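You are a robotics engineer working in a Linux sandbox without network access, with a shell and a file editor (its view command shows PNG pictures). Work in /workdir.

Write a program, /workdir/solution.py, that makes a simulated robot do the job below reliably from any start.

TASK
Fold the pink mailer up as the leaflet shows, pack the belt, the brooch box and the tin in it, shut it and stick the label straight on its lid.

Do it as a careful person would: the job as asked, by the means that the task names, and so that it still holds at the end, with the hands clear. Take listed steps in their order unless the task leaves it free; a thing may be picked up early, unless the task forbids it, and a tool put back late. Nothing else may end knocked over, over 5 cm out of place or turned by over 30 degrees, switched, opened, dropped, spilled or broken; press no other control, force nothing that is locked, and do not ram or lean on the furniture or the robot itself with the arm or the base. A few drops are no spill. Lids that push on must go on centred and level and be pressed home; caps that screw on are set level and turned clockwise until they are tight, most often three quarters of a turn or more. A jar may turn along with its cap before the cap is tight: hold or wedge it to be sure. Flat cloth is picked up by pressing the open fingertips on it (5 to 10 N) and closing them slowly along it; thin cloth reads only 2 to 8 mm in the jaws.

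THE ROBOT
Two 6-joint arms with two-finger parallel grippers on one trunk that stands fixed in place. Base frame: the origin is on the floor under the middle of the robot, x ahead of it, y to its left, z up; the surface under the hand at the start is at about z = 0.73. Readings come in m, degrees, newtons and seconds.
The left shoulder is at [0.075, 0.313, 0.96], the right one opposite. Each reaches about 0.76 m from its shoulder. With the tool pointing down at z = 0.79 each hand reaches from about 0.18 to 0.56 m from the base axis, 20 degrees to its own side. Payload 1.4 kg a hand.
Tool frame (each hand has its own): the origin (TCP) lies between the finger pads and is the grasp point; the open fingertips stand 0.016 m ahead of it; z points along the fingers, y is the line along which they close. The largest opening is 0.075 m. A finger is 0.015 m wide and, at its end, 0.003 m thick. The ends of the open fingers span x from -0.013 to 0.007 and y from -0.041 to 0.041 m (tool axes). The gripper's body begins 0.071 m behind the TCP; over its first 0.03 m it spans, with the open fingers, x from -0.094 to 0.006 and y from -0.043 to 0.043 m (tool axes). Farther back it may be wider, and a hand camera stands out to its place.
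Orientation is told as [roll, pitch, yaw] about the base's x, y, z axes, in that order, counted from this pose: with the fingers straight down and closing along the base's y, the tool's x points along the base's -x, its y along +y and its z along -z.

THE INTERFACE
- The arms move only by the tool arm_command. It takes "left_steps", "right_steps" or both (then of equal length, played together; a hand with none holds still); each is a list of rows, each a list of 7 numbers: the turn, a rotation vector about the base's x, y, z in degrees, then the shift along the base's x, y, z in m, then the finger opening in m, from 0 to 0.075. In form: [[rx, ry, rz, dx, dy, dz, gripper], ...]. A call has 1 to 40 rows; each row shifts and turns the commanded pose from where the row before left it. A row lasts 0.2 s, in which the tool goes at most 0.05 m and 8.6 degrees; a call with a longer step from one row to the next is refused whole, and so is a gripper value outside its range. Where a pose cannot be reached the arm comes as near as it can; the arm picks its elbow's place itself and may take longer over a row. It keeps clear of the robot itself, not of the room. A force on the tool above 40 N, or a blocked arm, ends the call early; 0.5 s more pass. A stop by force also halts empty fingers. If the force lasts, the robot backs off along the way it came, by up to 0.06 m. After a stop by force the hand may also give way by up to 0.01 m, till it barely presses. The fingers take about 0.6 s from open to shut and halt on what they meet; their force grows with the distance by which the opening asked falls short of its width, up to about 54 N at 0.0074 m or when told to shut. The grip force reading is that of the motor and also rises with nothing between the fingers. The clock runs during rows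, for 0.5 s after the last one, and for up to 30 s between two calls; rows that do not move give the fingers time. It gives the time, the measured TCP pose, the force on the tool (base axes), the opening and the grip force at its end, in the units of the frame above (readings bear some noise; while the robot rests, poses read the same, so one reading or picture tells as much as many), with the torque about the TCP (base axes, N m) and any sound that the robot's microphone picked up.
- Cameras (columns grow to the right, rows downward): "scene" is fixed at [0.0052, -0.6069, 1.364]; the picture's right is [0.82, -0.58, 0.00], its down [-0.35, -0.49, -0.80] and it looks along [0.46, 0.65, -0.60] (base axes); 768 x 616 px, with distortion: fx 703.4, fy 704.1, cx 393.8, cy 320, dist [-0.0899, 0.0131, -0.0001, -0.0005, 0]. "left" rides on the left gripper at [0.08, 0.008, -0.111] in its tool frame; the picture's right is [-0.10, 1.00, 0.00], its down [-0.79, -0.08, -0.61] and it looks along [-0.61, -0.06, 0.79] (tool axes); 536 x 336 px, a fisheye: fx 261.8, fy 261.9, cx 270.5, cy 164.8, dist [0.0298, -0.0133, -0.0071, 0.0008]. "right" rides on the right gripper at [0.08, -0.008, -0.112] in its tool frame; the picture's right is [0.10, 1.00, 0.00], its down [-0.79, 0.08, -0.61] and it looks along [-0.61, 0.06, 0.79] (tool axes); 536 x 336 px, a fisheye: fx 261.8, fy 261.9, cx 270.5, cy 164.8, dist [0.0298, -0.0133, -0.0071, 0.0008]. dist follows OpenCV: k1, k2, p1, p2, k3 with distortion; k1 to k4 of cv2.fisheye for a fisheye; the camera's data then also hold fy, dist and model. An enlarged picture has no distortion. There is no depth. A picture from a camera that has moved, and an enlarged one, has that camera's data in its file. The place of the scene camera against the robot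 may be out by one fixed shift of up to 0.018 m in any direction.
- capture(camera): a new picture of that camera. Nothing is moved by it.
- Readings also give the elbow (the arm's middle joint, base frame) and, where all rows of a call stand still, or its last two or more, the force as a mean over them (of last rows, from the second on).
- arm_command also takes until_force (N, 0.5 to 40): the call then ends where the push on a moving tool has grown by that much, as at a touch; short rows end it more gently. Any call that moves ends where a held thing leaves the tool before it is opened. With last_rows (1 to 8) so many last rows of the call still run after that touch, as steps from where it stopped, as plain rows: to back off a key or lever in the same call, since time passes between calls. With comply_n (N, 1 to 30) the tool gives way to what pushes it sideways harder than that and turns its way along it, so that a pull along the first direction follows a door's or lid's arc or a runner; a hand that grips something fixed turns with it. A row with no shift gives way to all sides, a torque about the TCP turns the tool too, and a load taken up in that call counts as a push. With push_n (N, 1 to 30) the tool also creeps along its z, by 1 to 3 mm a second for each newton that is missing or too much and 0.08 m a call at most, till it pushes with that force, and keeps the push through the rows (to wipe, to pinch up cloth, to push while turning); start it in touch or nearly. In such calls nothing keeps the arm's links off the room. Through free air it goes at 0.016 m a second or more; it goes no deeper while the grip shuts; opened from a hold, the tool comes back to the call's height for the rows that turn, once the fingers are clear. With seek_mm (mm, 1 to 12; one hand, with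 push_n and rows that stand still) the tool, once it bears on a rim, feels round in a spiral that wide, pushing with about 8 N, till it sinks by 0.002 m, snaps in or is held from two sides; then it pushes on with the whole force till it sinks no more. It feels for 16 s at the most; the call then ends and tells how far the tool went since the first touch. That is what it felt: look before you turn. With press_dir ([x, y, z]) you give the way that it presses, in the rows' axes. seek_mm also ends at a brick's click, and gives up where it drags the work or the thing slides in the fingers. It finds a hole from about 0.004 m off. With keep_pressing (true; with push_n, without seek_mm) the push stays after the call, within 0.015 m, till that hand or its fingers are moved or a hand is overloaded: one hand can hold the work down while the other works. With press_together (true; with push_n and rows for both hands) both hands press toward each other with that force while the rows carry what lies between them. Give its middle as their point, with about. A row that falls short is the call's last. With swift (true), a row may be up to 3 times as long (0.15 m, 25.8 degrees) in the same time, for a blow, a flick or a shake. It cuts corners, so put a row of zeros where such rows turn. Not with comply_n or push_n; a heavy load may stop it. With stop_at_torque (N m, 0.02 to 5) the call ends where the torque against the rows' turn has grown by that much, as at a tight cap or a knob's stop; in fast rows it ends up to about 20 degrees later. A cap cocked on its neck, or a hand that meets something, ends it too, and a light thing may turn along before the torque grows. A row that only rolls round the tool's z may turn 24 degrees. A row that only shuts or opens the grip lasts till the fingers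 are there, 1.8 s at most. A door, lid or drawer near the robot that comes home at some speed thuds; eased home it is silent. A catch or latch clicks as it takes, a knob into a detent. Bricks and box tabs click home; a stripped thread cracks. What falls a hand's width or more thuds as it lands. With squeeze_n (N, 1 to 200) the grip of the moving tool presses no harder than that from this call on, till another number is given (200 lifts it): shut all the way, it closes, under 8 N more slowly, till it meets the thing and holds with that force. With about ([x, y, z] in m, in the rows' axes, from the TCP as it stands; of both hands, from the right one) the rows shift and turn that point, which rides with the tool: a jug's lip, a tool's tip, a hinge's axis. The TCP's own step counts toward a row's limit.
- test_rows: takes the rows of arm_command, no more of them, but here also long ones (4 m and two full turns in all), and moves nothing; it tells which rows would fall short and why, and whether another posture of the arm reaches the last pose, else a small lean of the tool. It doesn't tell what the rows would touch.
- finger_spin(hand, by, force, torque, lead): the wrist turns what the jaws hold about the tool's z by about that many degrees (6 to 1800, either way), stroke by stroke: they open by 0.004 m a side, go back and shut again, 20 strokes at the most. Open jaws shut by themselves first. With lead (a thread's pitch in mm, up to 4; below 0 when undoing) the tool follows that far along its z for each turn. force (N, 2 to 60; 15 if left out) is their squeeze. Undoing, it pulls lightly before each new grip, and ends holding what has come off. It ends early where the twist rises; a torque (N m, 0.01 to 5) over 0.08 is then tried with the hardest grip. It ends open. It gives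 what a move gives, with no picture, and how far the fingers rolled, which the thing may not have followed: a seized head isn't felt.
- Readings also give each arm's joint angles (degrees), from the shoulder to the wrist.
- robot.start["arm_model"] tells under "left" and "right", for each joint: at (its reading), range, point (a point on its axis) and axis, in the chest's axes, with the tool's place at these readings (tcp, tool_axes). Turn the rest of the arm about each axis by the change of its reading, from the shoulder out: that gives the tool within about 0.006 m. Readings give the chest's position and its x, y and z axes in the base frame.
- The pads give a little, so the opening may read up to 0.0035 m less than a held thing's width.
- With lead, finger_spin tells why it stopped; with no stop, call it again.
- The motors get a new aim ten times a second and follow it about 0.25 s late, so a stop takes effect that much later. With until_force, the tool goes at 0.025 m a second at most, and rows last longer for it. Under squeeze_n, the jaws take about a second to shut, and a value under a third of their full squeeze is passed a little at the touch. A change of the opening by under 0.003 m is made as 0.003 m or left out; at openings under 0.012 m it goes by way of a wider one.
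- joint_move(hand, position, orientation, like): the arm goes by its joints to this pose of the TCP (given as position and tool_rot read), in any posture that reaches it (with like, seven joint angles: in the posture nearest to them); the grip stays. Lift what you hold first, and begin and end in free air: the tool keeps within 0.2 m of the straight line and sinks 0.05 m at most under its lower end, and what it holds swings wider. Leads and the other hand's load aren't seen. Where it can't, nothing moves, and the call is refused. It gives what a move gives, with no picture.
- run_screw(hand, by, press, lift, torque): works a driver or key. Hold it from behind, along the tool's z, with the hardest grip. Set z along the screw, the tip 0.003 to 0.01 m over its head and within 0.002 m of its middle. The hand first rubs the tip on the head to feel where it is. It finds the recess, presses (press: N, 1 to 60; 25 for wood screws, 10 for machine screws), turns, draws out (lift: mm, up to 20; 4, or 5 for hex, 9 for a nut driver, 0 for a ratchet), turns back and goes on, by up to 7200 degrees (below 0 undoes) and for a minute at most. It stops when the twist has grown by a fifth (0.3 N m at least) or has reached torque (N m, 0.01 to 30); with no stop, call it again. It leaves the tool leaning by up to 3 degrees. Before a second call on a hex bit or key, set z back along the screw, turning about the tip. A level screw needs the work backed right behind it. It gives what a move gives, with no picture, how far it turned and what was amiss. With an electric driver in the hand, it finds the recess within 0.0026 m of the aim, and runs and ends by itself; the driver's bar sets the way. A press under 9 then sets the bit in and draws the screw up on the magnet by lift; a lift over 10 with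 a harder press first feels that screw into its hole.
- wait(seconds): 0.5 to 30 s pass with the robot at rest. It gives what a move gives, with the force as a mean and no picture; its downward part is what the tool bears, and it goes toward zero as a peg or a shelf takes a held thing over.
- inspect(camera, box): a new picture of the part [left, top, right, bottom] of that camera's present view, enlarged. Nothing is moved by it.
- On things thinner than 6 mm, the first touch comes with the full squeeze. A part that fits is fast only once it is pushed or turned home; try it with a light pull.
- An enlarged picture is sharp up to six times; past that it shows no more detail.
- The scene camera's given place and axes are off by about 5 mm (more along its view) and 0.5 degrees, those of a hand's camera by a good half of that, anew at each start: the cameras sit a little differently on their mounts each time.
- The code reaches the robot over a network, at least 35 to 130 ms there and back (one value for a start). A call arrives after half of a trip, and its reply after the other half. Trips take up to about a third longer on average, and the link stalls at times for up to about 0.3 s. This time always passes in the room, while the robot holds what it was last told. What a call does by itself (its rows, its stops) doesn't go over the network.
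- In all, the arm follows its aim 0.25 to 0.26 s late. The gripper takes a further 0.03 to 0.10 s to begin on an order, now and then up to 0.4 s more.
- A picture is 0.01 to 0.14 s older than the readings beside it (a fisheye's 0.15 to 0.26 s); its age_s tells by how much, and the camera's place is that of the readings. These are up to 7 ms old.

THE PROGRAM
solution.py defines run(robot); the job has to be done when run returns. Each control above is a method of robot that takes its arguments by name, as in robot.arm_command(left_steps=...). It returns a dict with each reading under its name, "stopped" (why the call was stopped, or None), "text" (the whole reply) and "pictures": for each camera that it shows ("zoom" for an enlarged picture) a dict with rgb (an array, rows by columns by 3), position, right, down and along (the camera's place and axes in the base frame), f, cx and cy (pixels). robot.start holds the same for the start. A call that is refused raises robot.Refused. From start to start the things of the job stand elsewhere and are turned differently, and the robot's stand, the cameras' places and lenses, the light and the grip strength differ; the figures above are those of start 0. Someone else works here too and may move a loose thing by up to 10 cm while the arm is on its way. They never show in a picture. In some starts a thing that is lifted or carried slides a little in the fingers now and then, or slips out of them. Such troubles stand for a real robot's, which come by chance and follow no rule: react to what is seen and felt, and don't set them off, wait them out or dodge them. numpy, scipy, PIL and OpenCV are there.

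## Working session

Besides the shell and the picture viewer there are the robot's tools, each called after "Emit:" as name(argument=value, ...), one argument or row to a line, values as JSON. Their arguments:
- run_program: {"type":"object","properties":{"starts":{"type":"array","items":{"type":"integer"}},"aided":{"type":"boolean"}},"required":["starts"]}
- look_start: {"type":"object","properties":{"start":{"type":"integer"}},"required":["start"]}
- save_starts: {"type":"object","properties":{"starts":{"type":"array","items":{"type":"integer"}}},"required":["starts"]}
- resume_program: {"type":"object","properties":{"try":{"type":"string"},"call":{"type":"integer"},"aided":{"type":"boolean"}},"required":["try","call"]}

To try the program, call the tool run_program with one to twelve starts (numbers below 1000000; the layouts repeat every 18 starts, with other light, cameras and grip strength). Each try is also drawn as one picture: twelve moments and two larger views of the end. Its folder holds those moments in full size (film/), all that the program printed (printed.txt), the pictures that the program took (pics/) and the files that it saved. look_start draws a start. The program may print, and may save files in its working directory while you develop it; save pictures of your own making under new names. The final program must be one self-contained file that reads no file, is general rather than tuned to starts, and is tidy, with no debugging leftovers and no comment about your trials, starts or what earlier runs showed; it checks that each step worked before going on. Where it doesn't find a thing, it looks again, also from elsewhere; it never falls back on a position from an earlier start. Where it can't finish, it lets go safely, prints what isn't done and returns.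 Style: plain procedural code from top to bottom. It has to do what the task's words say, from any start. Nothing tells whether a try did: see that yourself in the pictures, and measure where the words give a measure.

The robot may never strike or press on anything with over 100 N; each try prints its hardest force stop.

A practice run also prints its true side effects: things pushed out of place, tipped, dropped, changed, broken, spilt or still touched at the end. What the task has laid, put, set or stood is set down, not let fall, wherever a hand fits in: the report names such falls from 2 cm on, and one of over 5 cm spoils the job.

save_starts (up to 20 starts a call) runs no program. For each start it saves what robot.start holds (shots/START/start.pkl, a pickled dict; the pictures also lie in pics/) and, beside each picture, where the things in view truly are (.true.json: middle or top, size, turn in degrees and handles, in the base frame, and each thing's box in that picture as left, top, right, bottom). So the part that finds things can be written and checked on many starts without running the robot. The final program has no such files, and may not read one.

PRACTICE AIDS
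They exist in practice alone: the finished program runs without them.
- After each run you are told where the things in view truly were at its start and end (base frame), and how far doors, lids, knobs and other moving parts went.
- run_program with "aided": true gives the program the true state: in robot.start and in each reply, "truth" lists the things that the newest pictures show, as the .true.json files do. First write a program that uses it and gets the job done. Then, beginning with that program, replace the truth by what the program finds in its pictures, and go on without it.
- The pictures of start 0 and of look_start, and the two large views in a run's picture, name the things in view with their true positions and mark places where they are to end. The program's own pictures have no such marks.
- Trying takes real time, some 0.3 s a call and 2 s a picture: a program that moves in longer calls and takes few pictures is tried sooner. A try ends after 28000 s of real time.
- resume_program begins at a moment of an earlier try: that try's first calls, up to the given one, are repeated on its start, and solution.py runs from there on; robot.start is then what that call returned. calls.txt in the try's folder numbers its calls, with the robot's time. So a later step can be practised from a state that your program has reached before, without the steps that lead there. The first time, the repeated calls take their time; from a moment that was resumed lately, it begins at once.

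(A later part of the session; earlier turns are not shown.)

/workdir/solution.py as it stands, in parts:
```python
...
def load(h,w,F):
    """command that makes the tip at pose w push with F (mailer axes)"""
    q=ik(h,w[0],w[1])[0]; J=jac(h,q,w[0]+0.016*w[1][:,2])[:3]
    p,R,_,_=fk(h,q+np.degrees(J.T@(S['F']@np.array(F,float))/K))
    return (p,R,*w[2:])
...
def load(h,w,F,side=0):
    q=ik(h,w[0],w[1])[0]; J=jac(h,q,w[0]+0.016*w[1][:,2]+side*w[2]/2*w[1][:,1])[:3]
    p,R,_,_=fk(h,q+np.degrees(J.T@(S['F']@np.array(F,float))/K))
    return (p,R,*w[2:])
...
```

View /workdir/tmp/a.png

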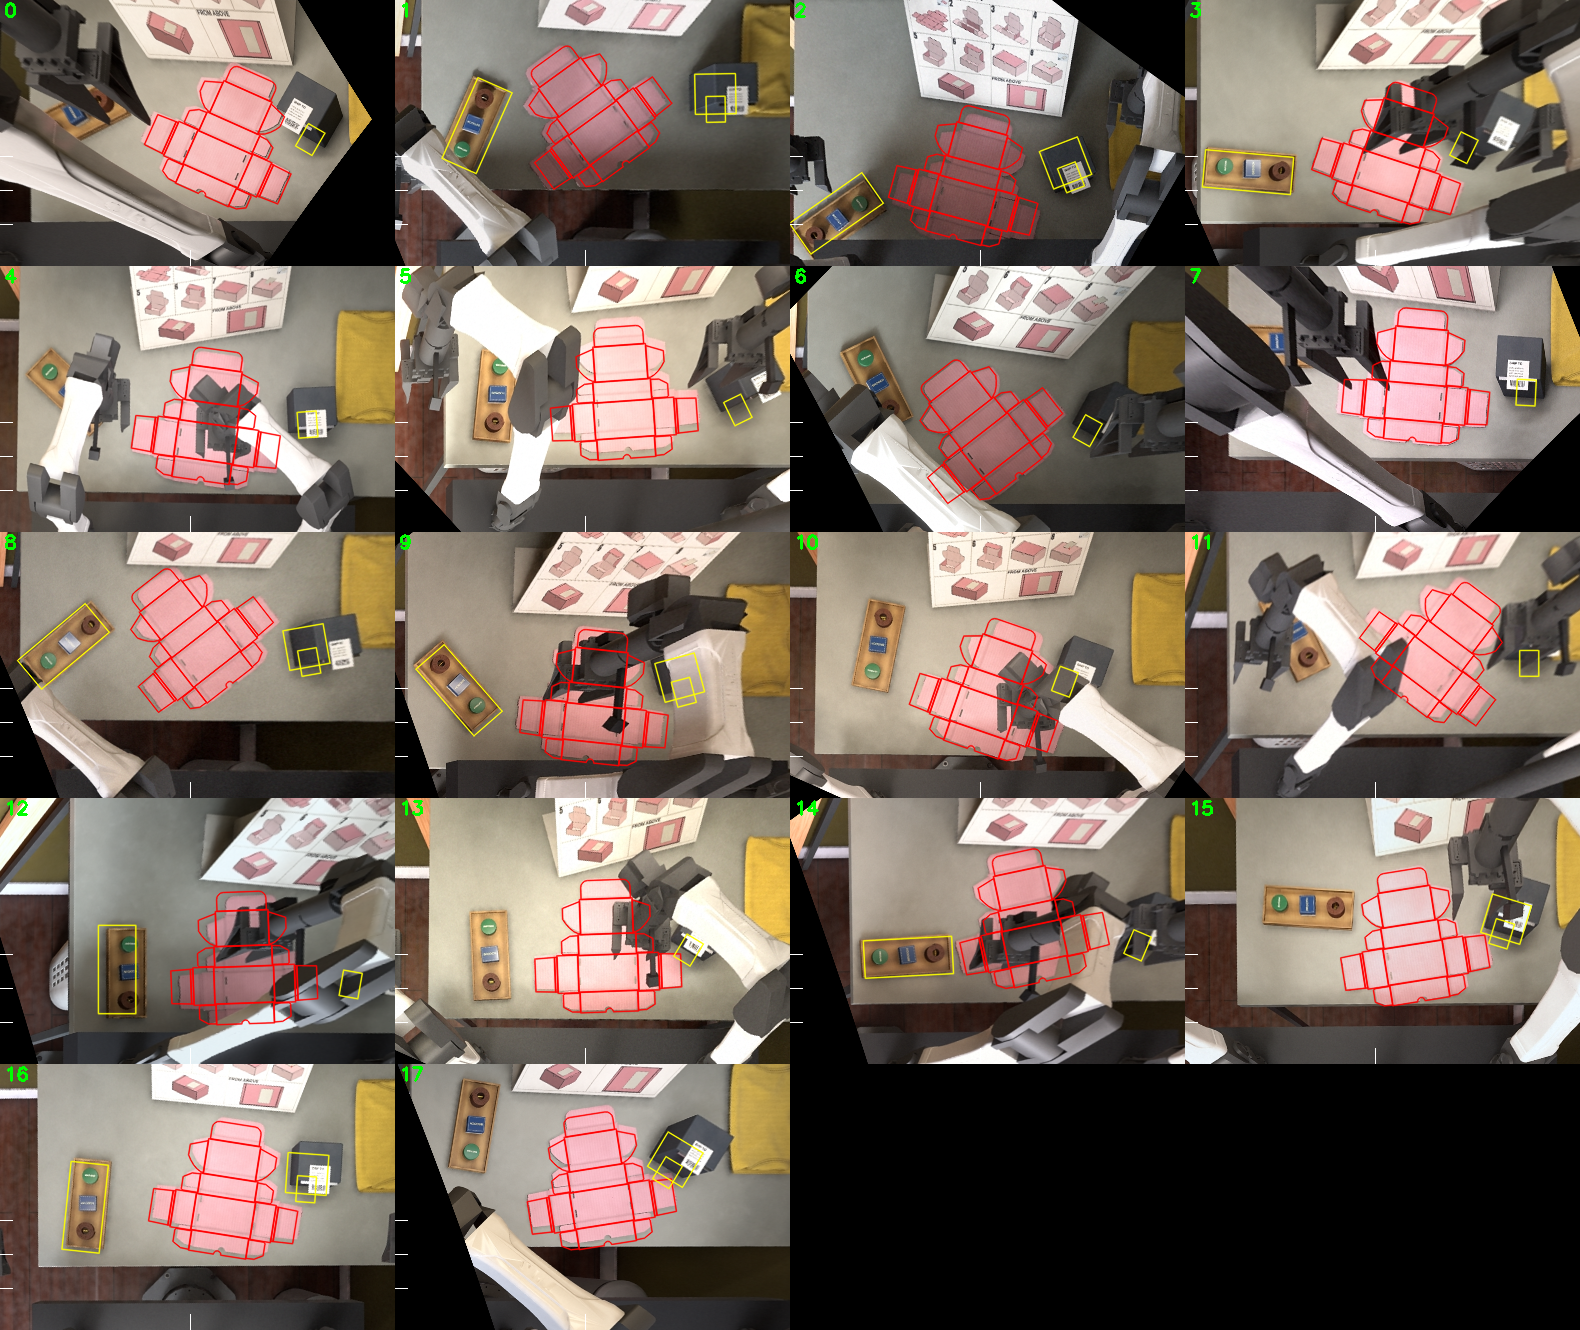

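```bash
cd /workdir
mkdir -p src && cat > src/10_geometry.py <<'E'
"""Fold a roll-end mailer, pack three things in it, shut it and label it.

Lengths are in millimetres and angles in degrees, except where the robot is spoken to.
The mailer's own frame has its origin on the table under the middle of its base,
X to the right, Y toward the lid and Z up.
"""
import cv2
import numpy as np
from scipy.spatial.transform import Rotation

HANDS = ("left", "right")
UP = np.array([0.0, 0.0, 1.0])
STATE = {}


class Failed(Exception):
    """A step did not work and cannot be mended."""


# ---------------------------------------------------------------- small geometry

def sin(a):
    return np.sin(np.radians(a))


def cos(a):
    return np.cos(np.radians(a))


def vec(*v):
    return np.array(v, float)


def unit(v):
    v = np.asarray(v, float)
    return v / np.linalg.norm(v, axis=-1, keepdims=True)


def cross(a, b):
    return vec(a[1] * b[2] - a[2] * b[1], a[2] * b[0] - a[0] * b[2], a[0] * b[1] - a[1] * b[0])


def skew(v):
    return vec([0, -v[2], v[1]], [v[2], 0, -v[0]], [-v[1], v[0], 0])


def turn(rotvec):
    """Rotation matrix of a rotation vector."""
    angle = np.linalg.norm(rotvec)
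    if angle < 1e-9:
        return np.eye(3)
    k = skew(np.asarray(rotvec, float) / angle)
    return np.eye(3) + sin(angle) * k + (1 - cos(angle)) * k @ k


def rotvec(R):
    return np.degrees(Rotation.from_matrix(R).as_rotvec())


def axes(z, x):
    """Tool axes with the fingers along z and the camera's side as near to x as can be."""
    z = unit(z)
    x = unit(np.asarray(x, float) - z * (z @ x))
    return np.array([x, cross(z, x), z]).T


def wrap(angle, period=360):
    return (angle + period / 2) % period - period / 2


# ---------------------------------------------------------------- the arms' kinematics
# A pose is that of the middle of the fingertips, which stand TIP ahead of the robot's TCP.

TIP = 16.0
SIDE = {"left": -1, "right": 1}
SHOULDER = {"left": vec(60, 300, 960), "right": vec(60, -300, 960)}
UPPER_ARM, FOREARM, WRIST, HAND, ROLL_OFFSET, ELBOW_BEND = 264.0, 252.3, 74.0, 182.1, 44.5, 13.75
JOINT_LOW = vec(-148, -88, ELBOW_BEND, -88, 2, -118)
JOINT_HIGH = vec(173, 118, 175, 88, 178, 118)
STIFFNESS = vec(75, 70, 70, 20, 12, 10) * np.pi / 180      # N m a degree
TOOL_DOWN = np.diag([-1.0, 1.0, -1.0])


def forward(hand, q):
    """Fingertip position, tool axes, joint axes and joint points at the joint angles q."""
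    s = SIDE[hand]
    out = vec(cos(s * q[0]), sin(s * q[0]), 0)
    across = vec(-out[1], out[0], 0)
    a1 = 90 - q[1]
    a2 = a1 - q[2] + ELBOW_BEND
    a3 = a2 - q[3] - ELBOW_BEND
    shoulder = SHOULDER[hand] + 20 * out
    elbow = shoulder + UPPER_ARM * (cos(a1) * out + sin(a1) * UP)
    wrist = elbow + FOREARM * (cos(a2) * out + sin(a2) * UP)
    link = cos(a3) * out + sin(a3) * UP
    centre = wrist + WRIST * link
    k = cross(link, across)
    z = cos(s * (90 - q[4])) * link + sin(s * (90 - q[4])) * across
    x = -cos(s * q[5]) * k - sin(s * q[5]) * cross(z, k)
    return (centre + HAND * z + ROLL_OFFSET * x, np.array([x, cross(z, x), z]).T,
            np.array([s * UP, across, across, across, -s * k, s * z]),
            np.array([SHOULDER[hand], shoulder, elbow, wrist, centre, centre]))


def inverse(hand, p, R):
    """Joint angles for a pose, and how far they keep from their limits (below 0: out of reach)."""
    s = SIDE[hand]
    x, z = R[:, 0], R[:, 2]
    centre = p - HAND * z - ROLL_OFFSET * x - SHOULDER[hand]
    out = unit([centre[0], centre[1], 0])
    across = vec(-out[1], out[0], 0)
    link = unit(z - across * (z @ across))
    wrist = centre - WRIST * link
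    r, h = wrist @ out - 20, wrist[2]
    span = np.hypot(r, h)
    bend = np.arccos(np.clip((UPPER_ARM ** 2 + span ** 2 - FOREARM ** 2) / (2 * UPPER_ARM * span), -1, 1))
    a1 = np.degrees(np.arctan2(h, r) + bend)
    a2 = np.degrees(np.arctan2(h - UPPER_ARM * sin(a1), r - UPPER_ARM * cos(a1)))
    a3 = np.degrees(np.arctan2(link[2], link @ out))
    k = cross(link, across)
    q = vec(s * np.degrees(np.arctan2(out[1], out[0])), 90 - a1, a1 - a2 + ELBOW_BEND, wrap(a2 - a3 - ELBOW_BEND),
            90 - s * np.degrees(np.arcsin(np.clip(z @ across, -1, 1))),
            s * np.degrees(np.arctan2(-x @ cross(z, k), -x @ k)))
    margin = min((q - JOINT_LOW).min(), (JOINT_HIGH - q).min(), UPPER_ARM + FOREARM - span)
    return q, margin


def jacobian(hand, q, point=None):
    """Shift (mm) and turn (degrees) of a point on the tool for a degree of each joint."""
    p, _, joint_axes, points = forward(hand, q)
    levers = (p if point is None else point) - points
    return np.vstack([np.radians(np.cross(joint_axes, levers)).T, joint_axes.T])


def gravity_torque(hand, q):
    """Rough torque (N m) that the arm's own weight puts on each joint."""
    _, R, joint_axes, points = forward(hand, q)
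    centres = np.array([points[0], points[1:3].mean(0), points[2:4].mean(0), points[3:5].mean(0), points[4],
                        points[4] + 70 * R[:, 2] + 10 * R[:, 0]])
    weights = 9.81 * vec(0, 1.2, 1.0, 0.45, 0.35, 0.7)
    return vec(*[cross(weights[j:] @ (centres[j:] - points[j]), -UP) @ joint_axes[j] / 1000 for j in range(6)])
E
cat > src/20_motion.py <<'E'


# ---------------------------------------------------------------- moving the arms
# Paths are planned for the true fingertips. The commands differ from them by the calibrated
# errors of the joints, by what the soft joints need to push with a given force, and by their friction.

ARM = {}


def start_arms(robot):
    STATE.update(robot=robot, reply=robot.start)
    for hand in HANDS:
        ARM[hand] = dict(offset=np.zeros(6), sag=vec(0, 0, 0, 0.5, 0.4, 0), mount=np.zeros(6),
                         friction=vec(0.2, 0.55, 0.55, 0.55, 0.25, 0.35), trim=np.zeros(6), squeeze=200)
        restart_arm(hand, 1000 * robot.start[hand + "_finger_gap"])


def pose(p, R, gap=0.0, force=(0, 0, 0), finger=0):
    """A waypoint. With finger +1 or -1, p is the end of that finger's pad instead of the middle."""
    return dict(p=np.asarray(p, float) - finger * gap / 2 * R[:, 1], R=R, gap=float(gap),
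                force=np.asarray(force, float), finger=finger)


def read_pose(hand):
    reply = STATE["reply"]
    R = Rotation.from_euler("xyz", reply[hand + "_tool_rot"], degrees=True).as_matrix() @ TOOL_DOWN
    return 1000 * vec(*reply[hand + "_position"]) + TIP * R[:, 2], R


def read_joints(hand):
    return inverse(hand, *read_pose(hand))[0]


def joint_error(hand, q):
    return ARM[hand]["offset"] + ARM[hand]["sag"] * gravity_torque(hand, q)


def true_pose(hand):
    q = read_joints(hand)
    return forward(hand, q + joint_error(hand, q))[:2]


def read_gap(hand):
    return 1000 * STATE["reply"][hand + "_finger_gap"]


def restart_arm(hand, gap):
    """Take the pose that the arm reads as the one it is commanded to, as after a stop."""
    ARM[hand].update(command=read_pose(hand), aim=pose(*true_pose(hand), min(gap, 75)), q=read_joints(hand),
                     drift=np.zeros(6), trim=np.zeros(6))


def between(a, b, t):
    w = {k: a[k] + t * (b[k] - a[k]) for k in ("p", "gap", "force", "finger")}
    w["R"] = turn(t * rotvec(b["R"] @ a["R"].T)) @ a["R"]
    return w


def rows_to(hand, way):
    """The rows of arm_command that take a hand to one waypoint close by."""
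    arm = ARM[hand]
    q, margin = inverse(hand, way["p"], way["R"])
    if margin < 0:
        raise Failed(f"a place is out of the {hand} arm's reach")
    contact = way["p"] + way["finger"] * way["gap"] / 2 * way["R"][:, 1]
    torque = np.degrees(jacobian(hand, q, contact)[:3].T @ way["force"]) / 1000
    q = q - joint_error(hand, q)
    arm["drift"] = np.clip(arm["drift"] + (q - arm["q"]) / 0.25, -1, 1)
    p, R = forward(hand, q + torque / STIFFNESS + arm["friction"] * arm["drift"] + arm["trim"])[:2]
    p0, R0 = arm["command"]
    shift = (p - TIP * R[:, 2]) - (p0 - TIP * R0[:, 2])
    arm.update(command=(p, R), aim=way, q=q)
    return [*rotvec(R @ R0.T), *(shift / 1000), float(np.clip(way["gap"], 0, 75)) / 1000]


def send(rows, **options):
    """Play rows; those that are too long for the robot are split."""
    plan = {hand: [] for hand in rows}
    for step in zip(*rows.values()):
        parts = int(max(max(np.linalg.norm(r[:3]) / 8.4, np.linalg.norm(r[3:6]) / 0.048) for r in step)) + 1
        for hand, r in zip(rows, step):
            plan[hand] += [[float(v) / parts for v in r[:6]] + [r[6]]] * parts
    count = len(next(iter(plan.values())))
    for first in range(0, count, 40):
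        steps = {hand + "_steps": r[first:first + 40] for hand, r in plan.items()}
        verdict = STATE["robot"].test_rows(**steps)["text"]
        if "fall short" in verdict:
            note("SHORT", verdict)  #dev
            raise Failed("the arms cannot make a move: " + verdict)
        STATE["reply"] = STATE["robot"].arm_command(**steps, **options)
        if STATE["reply"]["stopped"]:
            note("STOP", STATE["reply"]["stopped"])  #dev
            for hand in rows:
                restart_arm(hand, ARM[hand]["aim"]["gap"])
            return False
    return True


def move(paths, speed=20.0, spin=6.0, rest=1, **options):
    """Lead one hand or both through waypoints, at so many mm and degrees a row. False if stopped."""
    paths = {hand: [ARM[hand]["aim"]] + (path if isinstance(path, list) else [path]) for hand, path in paths.items()}
    longest = max(map(len, paths.values()))
    paths = {hand: path + path[-1:] * (longest - len(path)) for hand, path in paths.items()}
    rows = {hand: [] for hand in paths}
    for i in range(1, longest):
        count = max(max(np.linalg.norm(path[i]["p"] - path[i - 1]["p"]) / speed,
                        np.linalg.norm(rotvec(path[i]["R"] @ path[i - 1]["R"].T)) / spin,
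                        np.linalg.norm(path[i]["force"] - path[i - 1]["force"]) / 5,
                        abs(path[i]["gap"] - path[i - 1]["gap"]) / 25) for path in paths.values())
        count = max(1, int(np.ceil(count - 1e-6)))
        for hand, path in paths.items():
            rows[hand] += [rows_to(hand, between(path[i - 1], path[i], (k + 1) / count)) for k in range(count)]
    for hand in rows:
        rows[hand] += [[0.0] * 6 + rows[hand][-1][6:]] * rest
    return send(rows, **options)


def jump(hand, way):
    """Go by the joints to a pose in free air; this also tells the robot the exact command."""
    q = inverse(hand, way["p"], way["R"])[0]
    q = q - joint_error(hand, q)
    p, R = forward(hand, q)[:2]
    STATE["reply"] = STATE["robot"].joint_move(
        hand=hand, position=[float(v) for v in (p - TIP * R[:, 2]) / 1000],
        orientation=[float(v) for v in Rotation.from_matrix(R @ TOOL_DOWN).as_euler("xyz", degrees=True)],
        like=[float(v) for v in np.insert(q, 2, 0)])
    ARM[hand].update(command=(p, R), aim=dict(way, gap=ARM[hand]["aim"]["gap"]), q=q, drift=np.zeros(6), trim=np.zeros(6))
E
cat > dev/devlib.py <<'E'

import json, time, pickle
np.set_printoptions(suppress=True,linewidth=200,precision=1)
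LOG=open('log.txt','w')
def note(*a):
    print(globals()['WRAP'].n if 'WRAP' in globals() else '',*[round(float(x),1) if isinstance(x,(float,np.floating)) else x for x in a],file=LOG); LOG.flush()
TRUTH={}
def truth(r=None):
    r=r or STATE['reply']; return {t['name'].replace('pink mailer ',''):t for t in r.get('truth',[])}
E
cat > exp.py <<'E'
def run(robot):
    start_arms(robot)
    rng=np.random.default_rng(2); rec=[]
    for h in HANDS: jump(h,pose(vec(240,-SIDE[h]*380,930),TOOL_DOWN))
    for h in HANDS: ARM[h]['friction']*=0
    for k in range(26):
        P={}
        for h in HANDS:
            while True:
                p=vec(rng.uniform(280,520),-SIDE[h]*rng.uniform(170,260),rng.uniform(860,900))
                e=unit((p-SHOULDER[h])*[1,1,0]); t=rng.uniform(5,45)
                R=axes(sin(t)*e-cos(t)*UP,-e); R=turn(R[:,2]*rng.uniform(-40,40))@turn(UP*rng.uniform(-25,25))@R
                q,m=inverse(h,p,R)
                if m>15: break
            d=rng.choice([-1,1],6)
            P[h]=[pose(*forward(h,q-2.5*d)[:2]),pose(p,R)]; rec.append([h,q,d])
        try: move(P,rest=0 if k%2 else 2)
        except Failed:
            rec=rec[:-2]
            for h in HANDS: jump(h,pose(vec(240,-SIDE[h]*380,930),TOOL_DOWN))
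            continue
        for r in rec[-2:]: r+=[ARM[r[0]]['q']-read_joints(r[0]),k%2,STATE['reply'][r[0]+'_wrist_force']]
    pickle.dump(rec,open('fr.pkl','wb'))
E
cat > build.sh <<'E'
#!/bin/bash
# build.sh [run call]   (EXP=file appended after src)
cd /workdir
if [ -n "$1" ]; then R="('$(ls -d /workdir/runs/$1*)',$2)"; else R=None; fi
(cat src/*.py dev/devlib.py ${EXP-exp.py}; echo; echo "RESUME=$R"; cat devwrap.py) > solution.py
E
./build.sh; python3 -c "
import os;os.chdir('tmp');G={};exec(open('../solution.py').read(),G)
import numpy as np
q=np.array([20,30,80,60,70,30.]);p,R=G['forward']('left',q)[:2];print(G['inverse']('left',p,R),G['gravity_torque']('left',q))"
```

```text
(array([20., 30., 80., 60., 70., 30.]), np.float64(28.0)) [ 0.   9.1  5.1  0.2  0.2 -0. ]
```

Emit:
run_program(
  starts=[16,13],
)

```text
start 16: the program ran to its end; ended at 89 s after 54 calls; force stops 0; side effects: none; picture: runs/017_start16/film.png
truly, at the start (base frame, m): pink mailer middle [0.414, -0.095, 0.731], turned -99.0 degrees; belt middle [0.361, 0.319, 0.744], turned -96.0 degrees; pink mailer inside top [0.418, -0.096, 0.733], turned -99.0 degrees; brooch box middle [0.44, 0.311, 0.744], turned -92.0 degrees; tin middle [0.52, 0.304, 0.744], turned -96.0 degrees; label middle [0.493, -0.339, 0.805], turned -94.0 degrees; pink mailer right inner wall middle [0.384, -0.279, 0.731], turned to 0.0 degrees (shut 90.0, open 0.0); order tray middle [0.44, 0.311, 0.736], turned -96.0 degrees; pink mailer right wall top middle [0.389, -0.246, 0.731], turned to 0.0 degrees (shut 90.0, open 0.0); label feeder middle [0.538, -0.342, 0.767], turned -94.0 degrees; pink mailer right front ear middle [0.314, -0.189, 0.731], turned to -0.0 degrees (shut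 90.0, open 0.0); pink mailer right outer wall middle [0.395, -0.213, 0.731], turned to -0.0 degrees (shut 90.0, open 0.0); pink mailer right back ear middle [0.478, -0.216, 0.731], turned to 0.0 degrees (shut 90.0, open 0.0)
truly, at the end (base frame, m): pink mailer middle [0.414, -0.095, 0.731], turned -99.0 degrees; belt middle [0.361, 0.319, 0.744], turned -96.0 degrees; pink mailer inside top [0.418, -0.096, 0.733], turned -99.0 degrees; brooch box middle [0.44, 0.311, 0.744], turned -92.0 degrees; tin middle [0.52, 0.304, 0.744], turned -96.0 degrees; label middle [0.493, -0.339, 0.805], turned -94.0 degrees; pink mailer right outer wall middle [0.395, -0.213, 0.731], turned to -0.0 degrees (shut 90.0, open 0.0); pink mailer right wall top middle [0.389, -0.246, 0.731], turned to 0.0 degrees (shut 90.0, open 0.0); pink mailer right inner wall middle [0.384, -0.279, 0.731], turned to 0.0 degrees (shut 90.0, open 0.0); pink mailer left inner wall middle [0.443, 0.089, 0.731], turned to 0.0 degrees (shut 90.0, open 0.0); pink mailer right back ear middle [0.478, -0.216, 0.731], turned to 0.0 degrees (shut 90.0, open 0.0); pink mailer right front ear middle [0.314, -0.189, 0.731], turned to -0.0 degrees (shut 90.0, open 0.0); pink mailer left wall top middle [0.438, 0.056, 0.731], turned to 0.0 degrees (shut 90.0, open 0.0); order tray middle [0.44, 0.311, 0.736], turned -96.0 degrees; label feeder middle [0.538, -0.342, 0.767], turned -94.0 degrees; pink mailer back wall middle [0.497, -0.109, 0.731], turned to -0.0 degrees (shut 90.0, open 0.0)
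truly, parts that move: pink mailer right inner wall turns from 90 (shut) to 0 (open) degrees: 0 at the start, 0 to 0 on the way, 0 at the end; pink mailer right wall top turns from 90 (shut) to 0 (open) degrees: 0 at the start, 0 to 0 on the way, 0 at the end; pink mailer right front ear turns from 90 (shut) to 0 (open) degrees: -0 at the start, -0 to -0 on the way, -0 at the end; pink mailer right outer wall turns from 90 (shut) to 0 (open) degrees: -0 at the start, -0 to -0 on the way, -0 at the end; pink mailer right back ear turns from 90 (shut) to 0 (open) degrees: 0 at the start, 0 to 0 on the way, 0 at the end; pink mailer left inner wall turns from 90 (shut) to 0 (open) degrees: 0 at the start, 0 to 0 on the way, 0 at the end; pink mailer left front ear turns from 90 (shut) to 0 (open) degrees: -0 at the start, -0 to -0 on the way, -0 at the end; pink mailer left wall top turns from 90 (shut) to 0 (open) degrees: 0 at the start, 0 to 0 on the way, 0 at the end

start 13: the program ran to its end; ended at 95 s after 54 calls; force stops 0; side effects: none; picture: runs/017_start13/film.png
truly, at the start (base frame, m): pink mailer middle [0.347, -0.066, 0.731], turned -88.0 degrees; belt middle [0.309, 0.276, 0.744], turned -87.0 degrees; pink mailer inside top [0.351, -0.066, 0.733], turned -88.0 degrees; brooch box middle [0.389, 0.281, 0.744], turned -83.0 degrees; tin middle [0.469, 0.285, 0.744], turned -87.0 degrees; label middle [0.414, -0.302, 0.805], turned -121.0 degrees; pink mailer front wall middle [0.263, -0.068, 0.731], turned to 0.0 degrees (shut 90.0, open 0.0); pink mailer back wall middle [0.432, -0.064, 0.731], turned to -0.0 degrees (shut 90.0, open 0.0); pink mailer right outer wall middle [0.35, -0.185, 0.731], turned to -0.0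 degrees (shut 90.0, open 0.0); pink mailer right front ear middle [0.267, -0.177, 0.731], turned to -0.0 degrees (shut 90.0, open 0.0); pink mailer left outer wall middle [0.344, 0.053, 0.731], turned to -0.0 degrees (shut 90.0, open 0.0); pink mailer left front ear middle [0.261, 0.041, 0.731], turned to -0.0 degrees (shut 90.0, open 0.0); pink mailer right wall top middle [0.351, -0.219, 0.731], turned to 0.0 degrees (shut 90.0, open 0.0); pink mailer right back ear middle [0.433, -0.172, 0.731], turned to 0.0 degrees (shut 90.0, open 0.0); pink mailer left back ear middle [0.427, 0.045, 0.731], turned to 0.0 degrees (shut 90.0, open 0.0); pink mailer left wall top middle [0.343, 0.087, 0.731], turned to 0.0 degrees (shut 90.0, open 0.0)
truly, at the end (base frame, m): pink mailer middle [0.347, -0.066, 0.731], turned -88.0 degrees; belt middle [0.309, 0.276, 0.744], turned -87.0 degrees; pink mailer inside top [0.351, -0.066, 0.733], turned -88.0 degrees; brooch box middle [0.389, 0.281, 0.744], turned -83.0 degrees; tin middle [0.469, 0.285, 0.744], turned -87.0 degrees; label middle [0.414, -0.302, 0.805], turned -121.0 degrees; pink mailer right wall top middle [0.351, -0.219, 0.731], turned to 0.0 degrees (shut 90.0, open 0.0); pink mailer right inner wall middle [0.352, -0.252, 0.731], turned to 0.0 degrees (shut 90.0, open 0.0); label feeder middle [0.453, -0.326, 0.767], turned -121.0 degrees; pink mailer right outer wall middle [0.35, -0.185, 0.731], turned to -0.0 degrees (shut 90.0, open 0.0); pink mailer right back ear middle [0.433, -0.172, 0.731], turned to 0.0 degrees (shut 90.0, open 0.0); pink mailer left lid wing middle [0.512, 0.038, 0.731], turned to 0.0 degrees (shut 90.0, open 0.0); pink mailer right front ear middle [0.267, -0.177, 0.731], turned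 to -0.0 degrees (shut 90.0, open 0.0); pink mailer right lid wing middle [0.518, -0.161, 0.731], turned to 0.0 degrees (shut 90.0, open 0.0); pink mailer left back ear middle [0.427, 0.045, 0.731], turned to 0.0 degrees (shut 90.0, open 0.0); order tray middle [0.389, 0.281, 0.736], turned -87.0 degrees
truly, parts that move: pink mailer front wall turns from 90 (shut) to 0 (open) degrees: 0 at the start, 0 to 0 on the way, 0 at the end; pink mailer back wall turns from 90 (shut) to 0 (open) degrees: -0 at the start, -0 to -0 on the way, -0 at the end; pink mailer right outer wall turns from 90 (shut) to 0 (open) degrees: -0 at the start, -0 to -0 on the way, -0 at the end; pink mailer right front ear turns from 90 (shut) to 0 (open) degrees: -0 at the start, -0 to -0 on the way, -0 at the end; pink mailer left outer wall turns from 90 (shut) to 0 (open) degrees: -0 at the start, -0 to -0 on the way, -0 at the end; pink mailer left front ear turns from 90 (shut) to 0 (open) degrees: -0 at the start, -0 to -0 on the way, -0 at the end; pink mailer right wall top turns from 90 (shut) to 0 (open) degrees: 0 at the start, 0 to 0 on the way, 0 at the end; pink mailer right back ear turns from 90 (shut) to 0 (open) degrees: 0 at the start, 0 to 0 on the way, 0 at the end
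```

```bash
cd /workdir && cat > dev/fr.py <<'E'
import os;os.chdir('/workdir/tmp');exec(open('../solution.py').read())
np.set_printoptions(precision=2)
for run in ('017_start16','017_start13'):
    rec=pickle.load(open(f'/workdir/runs/{run}/fr.pkl','rb'))
    for h in HANDS:
        D=[r for r in rec if r[0]==h]; E=np.array([r[3] for r in D]); d=np.array([r[2] for r in D]); G=np.array([gravity_torque(h,r[1]) for r in D]); k=np.array([r[4] for r in D])
        out=[]
        for j in range(6):
            X=np.c_[d[:,j],np.ones(len(D)),d[:,j]*(abs(G[:,j])-abs(G[:,j]).mean()),G[:,j]-G[:,j].mean(),d[:,j]*(k-.5)]
            x=np.linalg.solve(X.T@X+1e-3*np.eye(5),X.T@E[:,j]); out.append([*x,(E[:,j]-X@x).std()])
        print(run,h,len(D),'rows: fric,bias,fric*g,g,norest,resid'); print(np.array(out).T)
E
python3 dev/fr.py
```

```text
017_start16 left 26 rows: fric,bias,fric*g,g,norest,resid
[[ 0.12  0.33  0.15  0.16  0.2   0.14]
 [-0.16 -0.23  0.25 -0.21 -0.05 -0.11]
 [ 0.    0.03 -0.43 -0.06 -0.37  1.46]
 [ 0.    0.01 -0.59  0.26 -1.15  3.43]
 [ 0.05 -0.15  0.19 -0.01 -0.13 -0.16]
 [ 0.19  0.25  0.34  0.29  0.12  0.19]]
017_start16 right 26 rows: fric,bias,fric*g,g,norest,resid
[[ 0.14  0.29  0.09  0.14  0.25  0.2 ]
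 [ 0.07 -0.03  0.01 -0.07  0.1   0.11]
 [ 0.    0.04  0.71 -0.35  0.58  8.24]
 [ 0.    0.01 -0.29 -0.44 -0.98  0.68]
 [-0.01  0.09 -0.29  0.16  0.05 -0.1 ]
 [ 0.2   0.23  0.25  0.22  0.15  0.2 ]]
017_start13 left 26 rows: fric,bias,fric*g,g,norest,resid
[[ 0.17  0.31  0.09  0.22  0.22  0.18]
 [-0.1  -0.19  0.26 -0.21  0.01  0.  ]
 [ 0.    0.03 -0.08  0.02 -0.1  -0.25]
 [ 0.    0.01 -0.35 -0.25 -1.21  2.9 ]
 [ 0.   -0.05  0.17  0.   -0.   -0.03]
 [ 0.12  0.26  0.32  0.3   0.15  0.15]]
017_start13 right 26 rows: fric,bias,fric*g,g,norest,resid
[[ 0.18  0.28  0.18  0.21  0.24  0.17]
 [ 0.04 -0.08  0.06 -0.09  0.1   0.06]
 [ 0.    0.04 -0.42 -0.02  2.79 -1.62]
 [ 0.    0.02  0.39 -0.33 -0.54 -0.05]
 [ 0.03 -0.01  0.07 -0.11  0.04 -0.01]
 [ 0.13  0.18  0.26  0.18  0.14  0.14]]
```

```bash
cd /workdir && cat > dev/tips.py <<'E'
import os,glob;os.chdir('/workdir/tmp');exec(open('../solution.py').read())
ims=[]
for n in (16,13,0,3,7,10):
    d=pickle.load(open(f'/workdir/shots/{n}/start.pkl','rb'))
    for h in HANDS:
        c=d['pictures'][h]; STATE['reply']=d; p,R=read_pose(h); A=np.array([c['right'],c['down'],c['along']]).T
        print(n,h,(R.T@(1000*c['position']-p)).round(2),(R.T@A).T.ravel().round(4).tolist(),c['f'],c['cx'],c['cy'],c['dist'].tolist()) if n in(16,13) else 0
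        im=c['rgb'][110:170,175:365,::-1]; ims.append(cv2.resize(im,None,fx=4,fy=4,interpolation=cv2.INTER_CUBIC))
cv2.imwrite('a.png',np.vstack([np.hstack(ims[i:i+2]) for i in range(0,8,2)]))
E
python3 dev/tips.py
```

```text
16 left [  80.4    9.1 -128. ] [-0.0979, 0.9952, -0.0005, -0.7877, -0.0778, -0.6112, -0.6083, -0.0596, 0.7914] 261.8 270.5 164.8 [0.0298, -0.0133, -0.0071, 0.0008]
16 right [  79.3   -8.3 -127.9] [0.0969, 0.9952, 0.0002, -0.7872, 0.0767, -0.612, -0.6091, 0.0591, 0.7909] 261.8 270.5 164.8 [0.0298, -0.0133, -0.0071, 0.0008]
13 left [  80.2    8.7 -127.9] [-0.0987, 0.9951, -0.0013, -0.7875, -0.0789, -0.6113, -0.6084, -0.0594, 0.7914] 261.8 270.5 164.8 [0.0298, -0.0133, -0.0071, 0.0008]
13 right [  79.4   -8.6 -128.3] [0.0958, 0.9954, -0.0023, -0.7873, 0.0743, -0.6121, -0.6091, 0.0605, 0.7909] 261.8 270.5 164.8 [0.0298, -0.0133, -0.0071, 0.0008]
```

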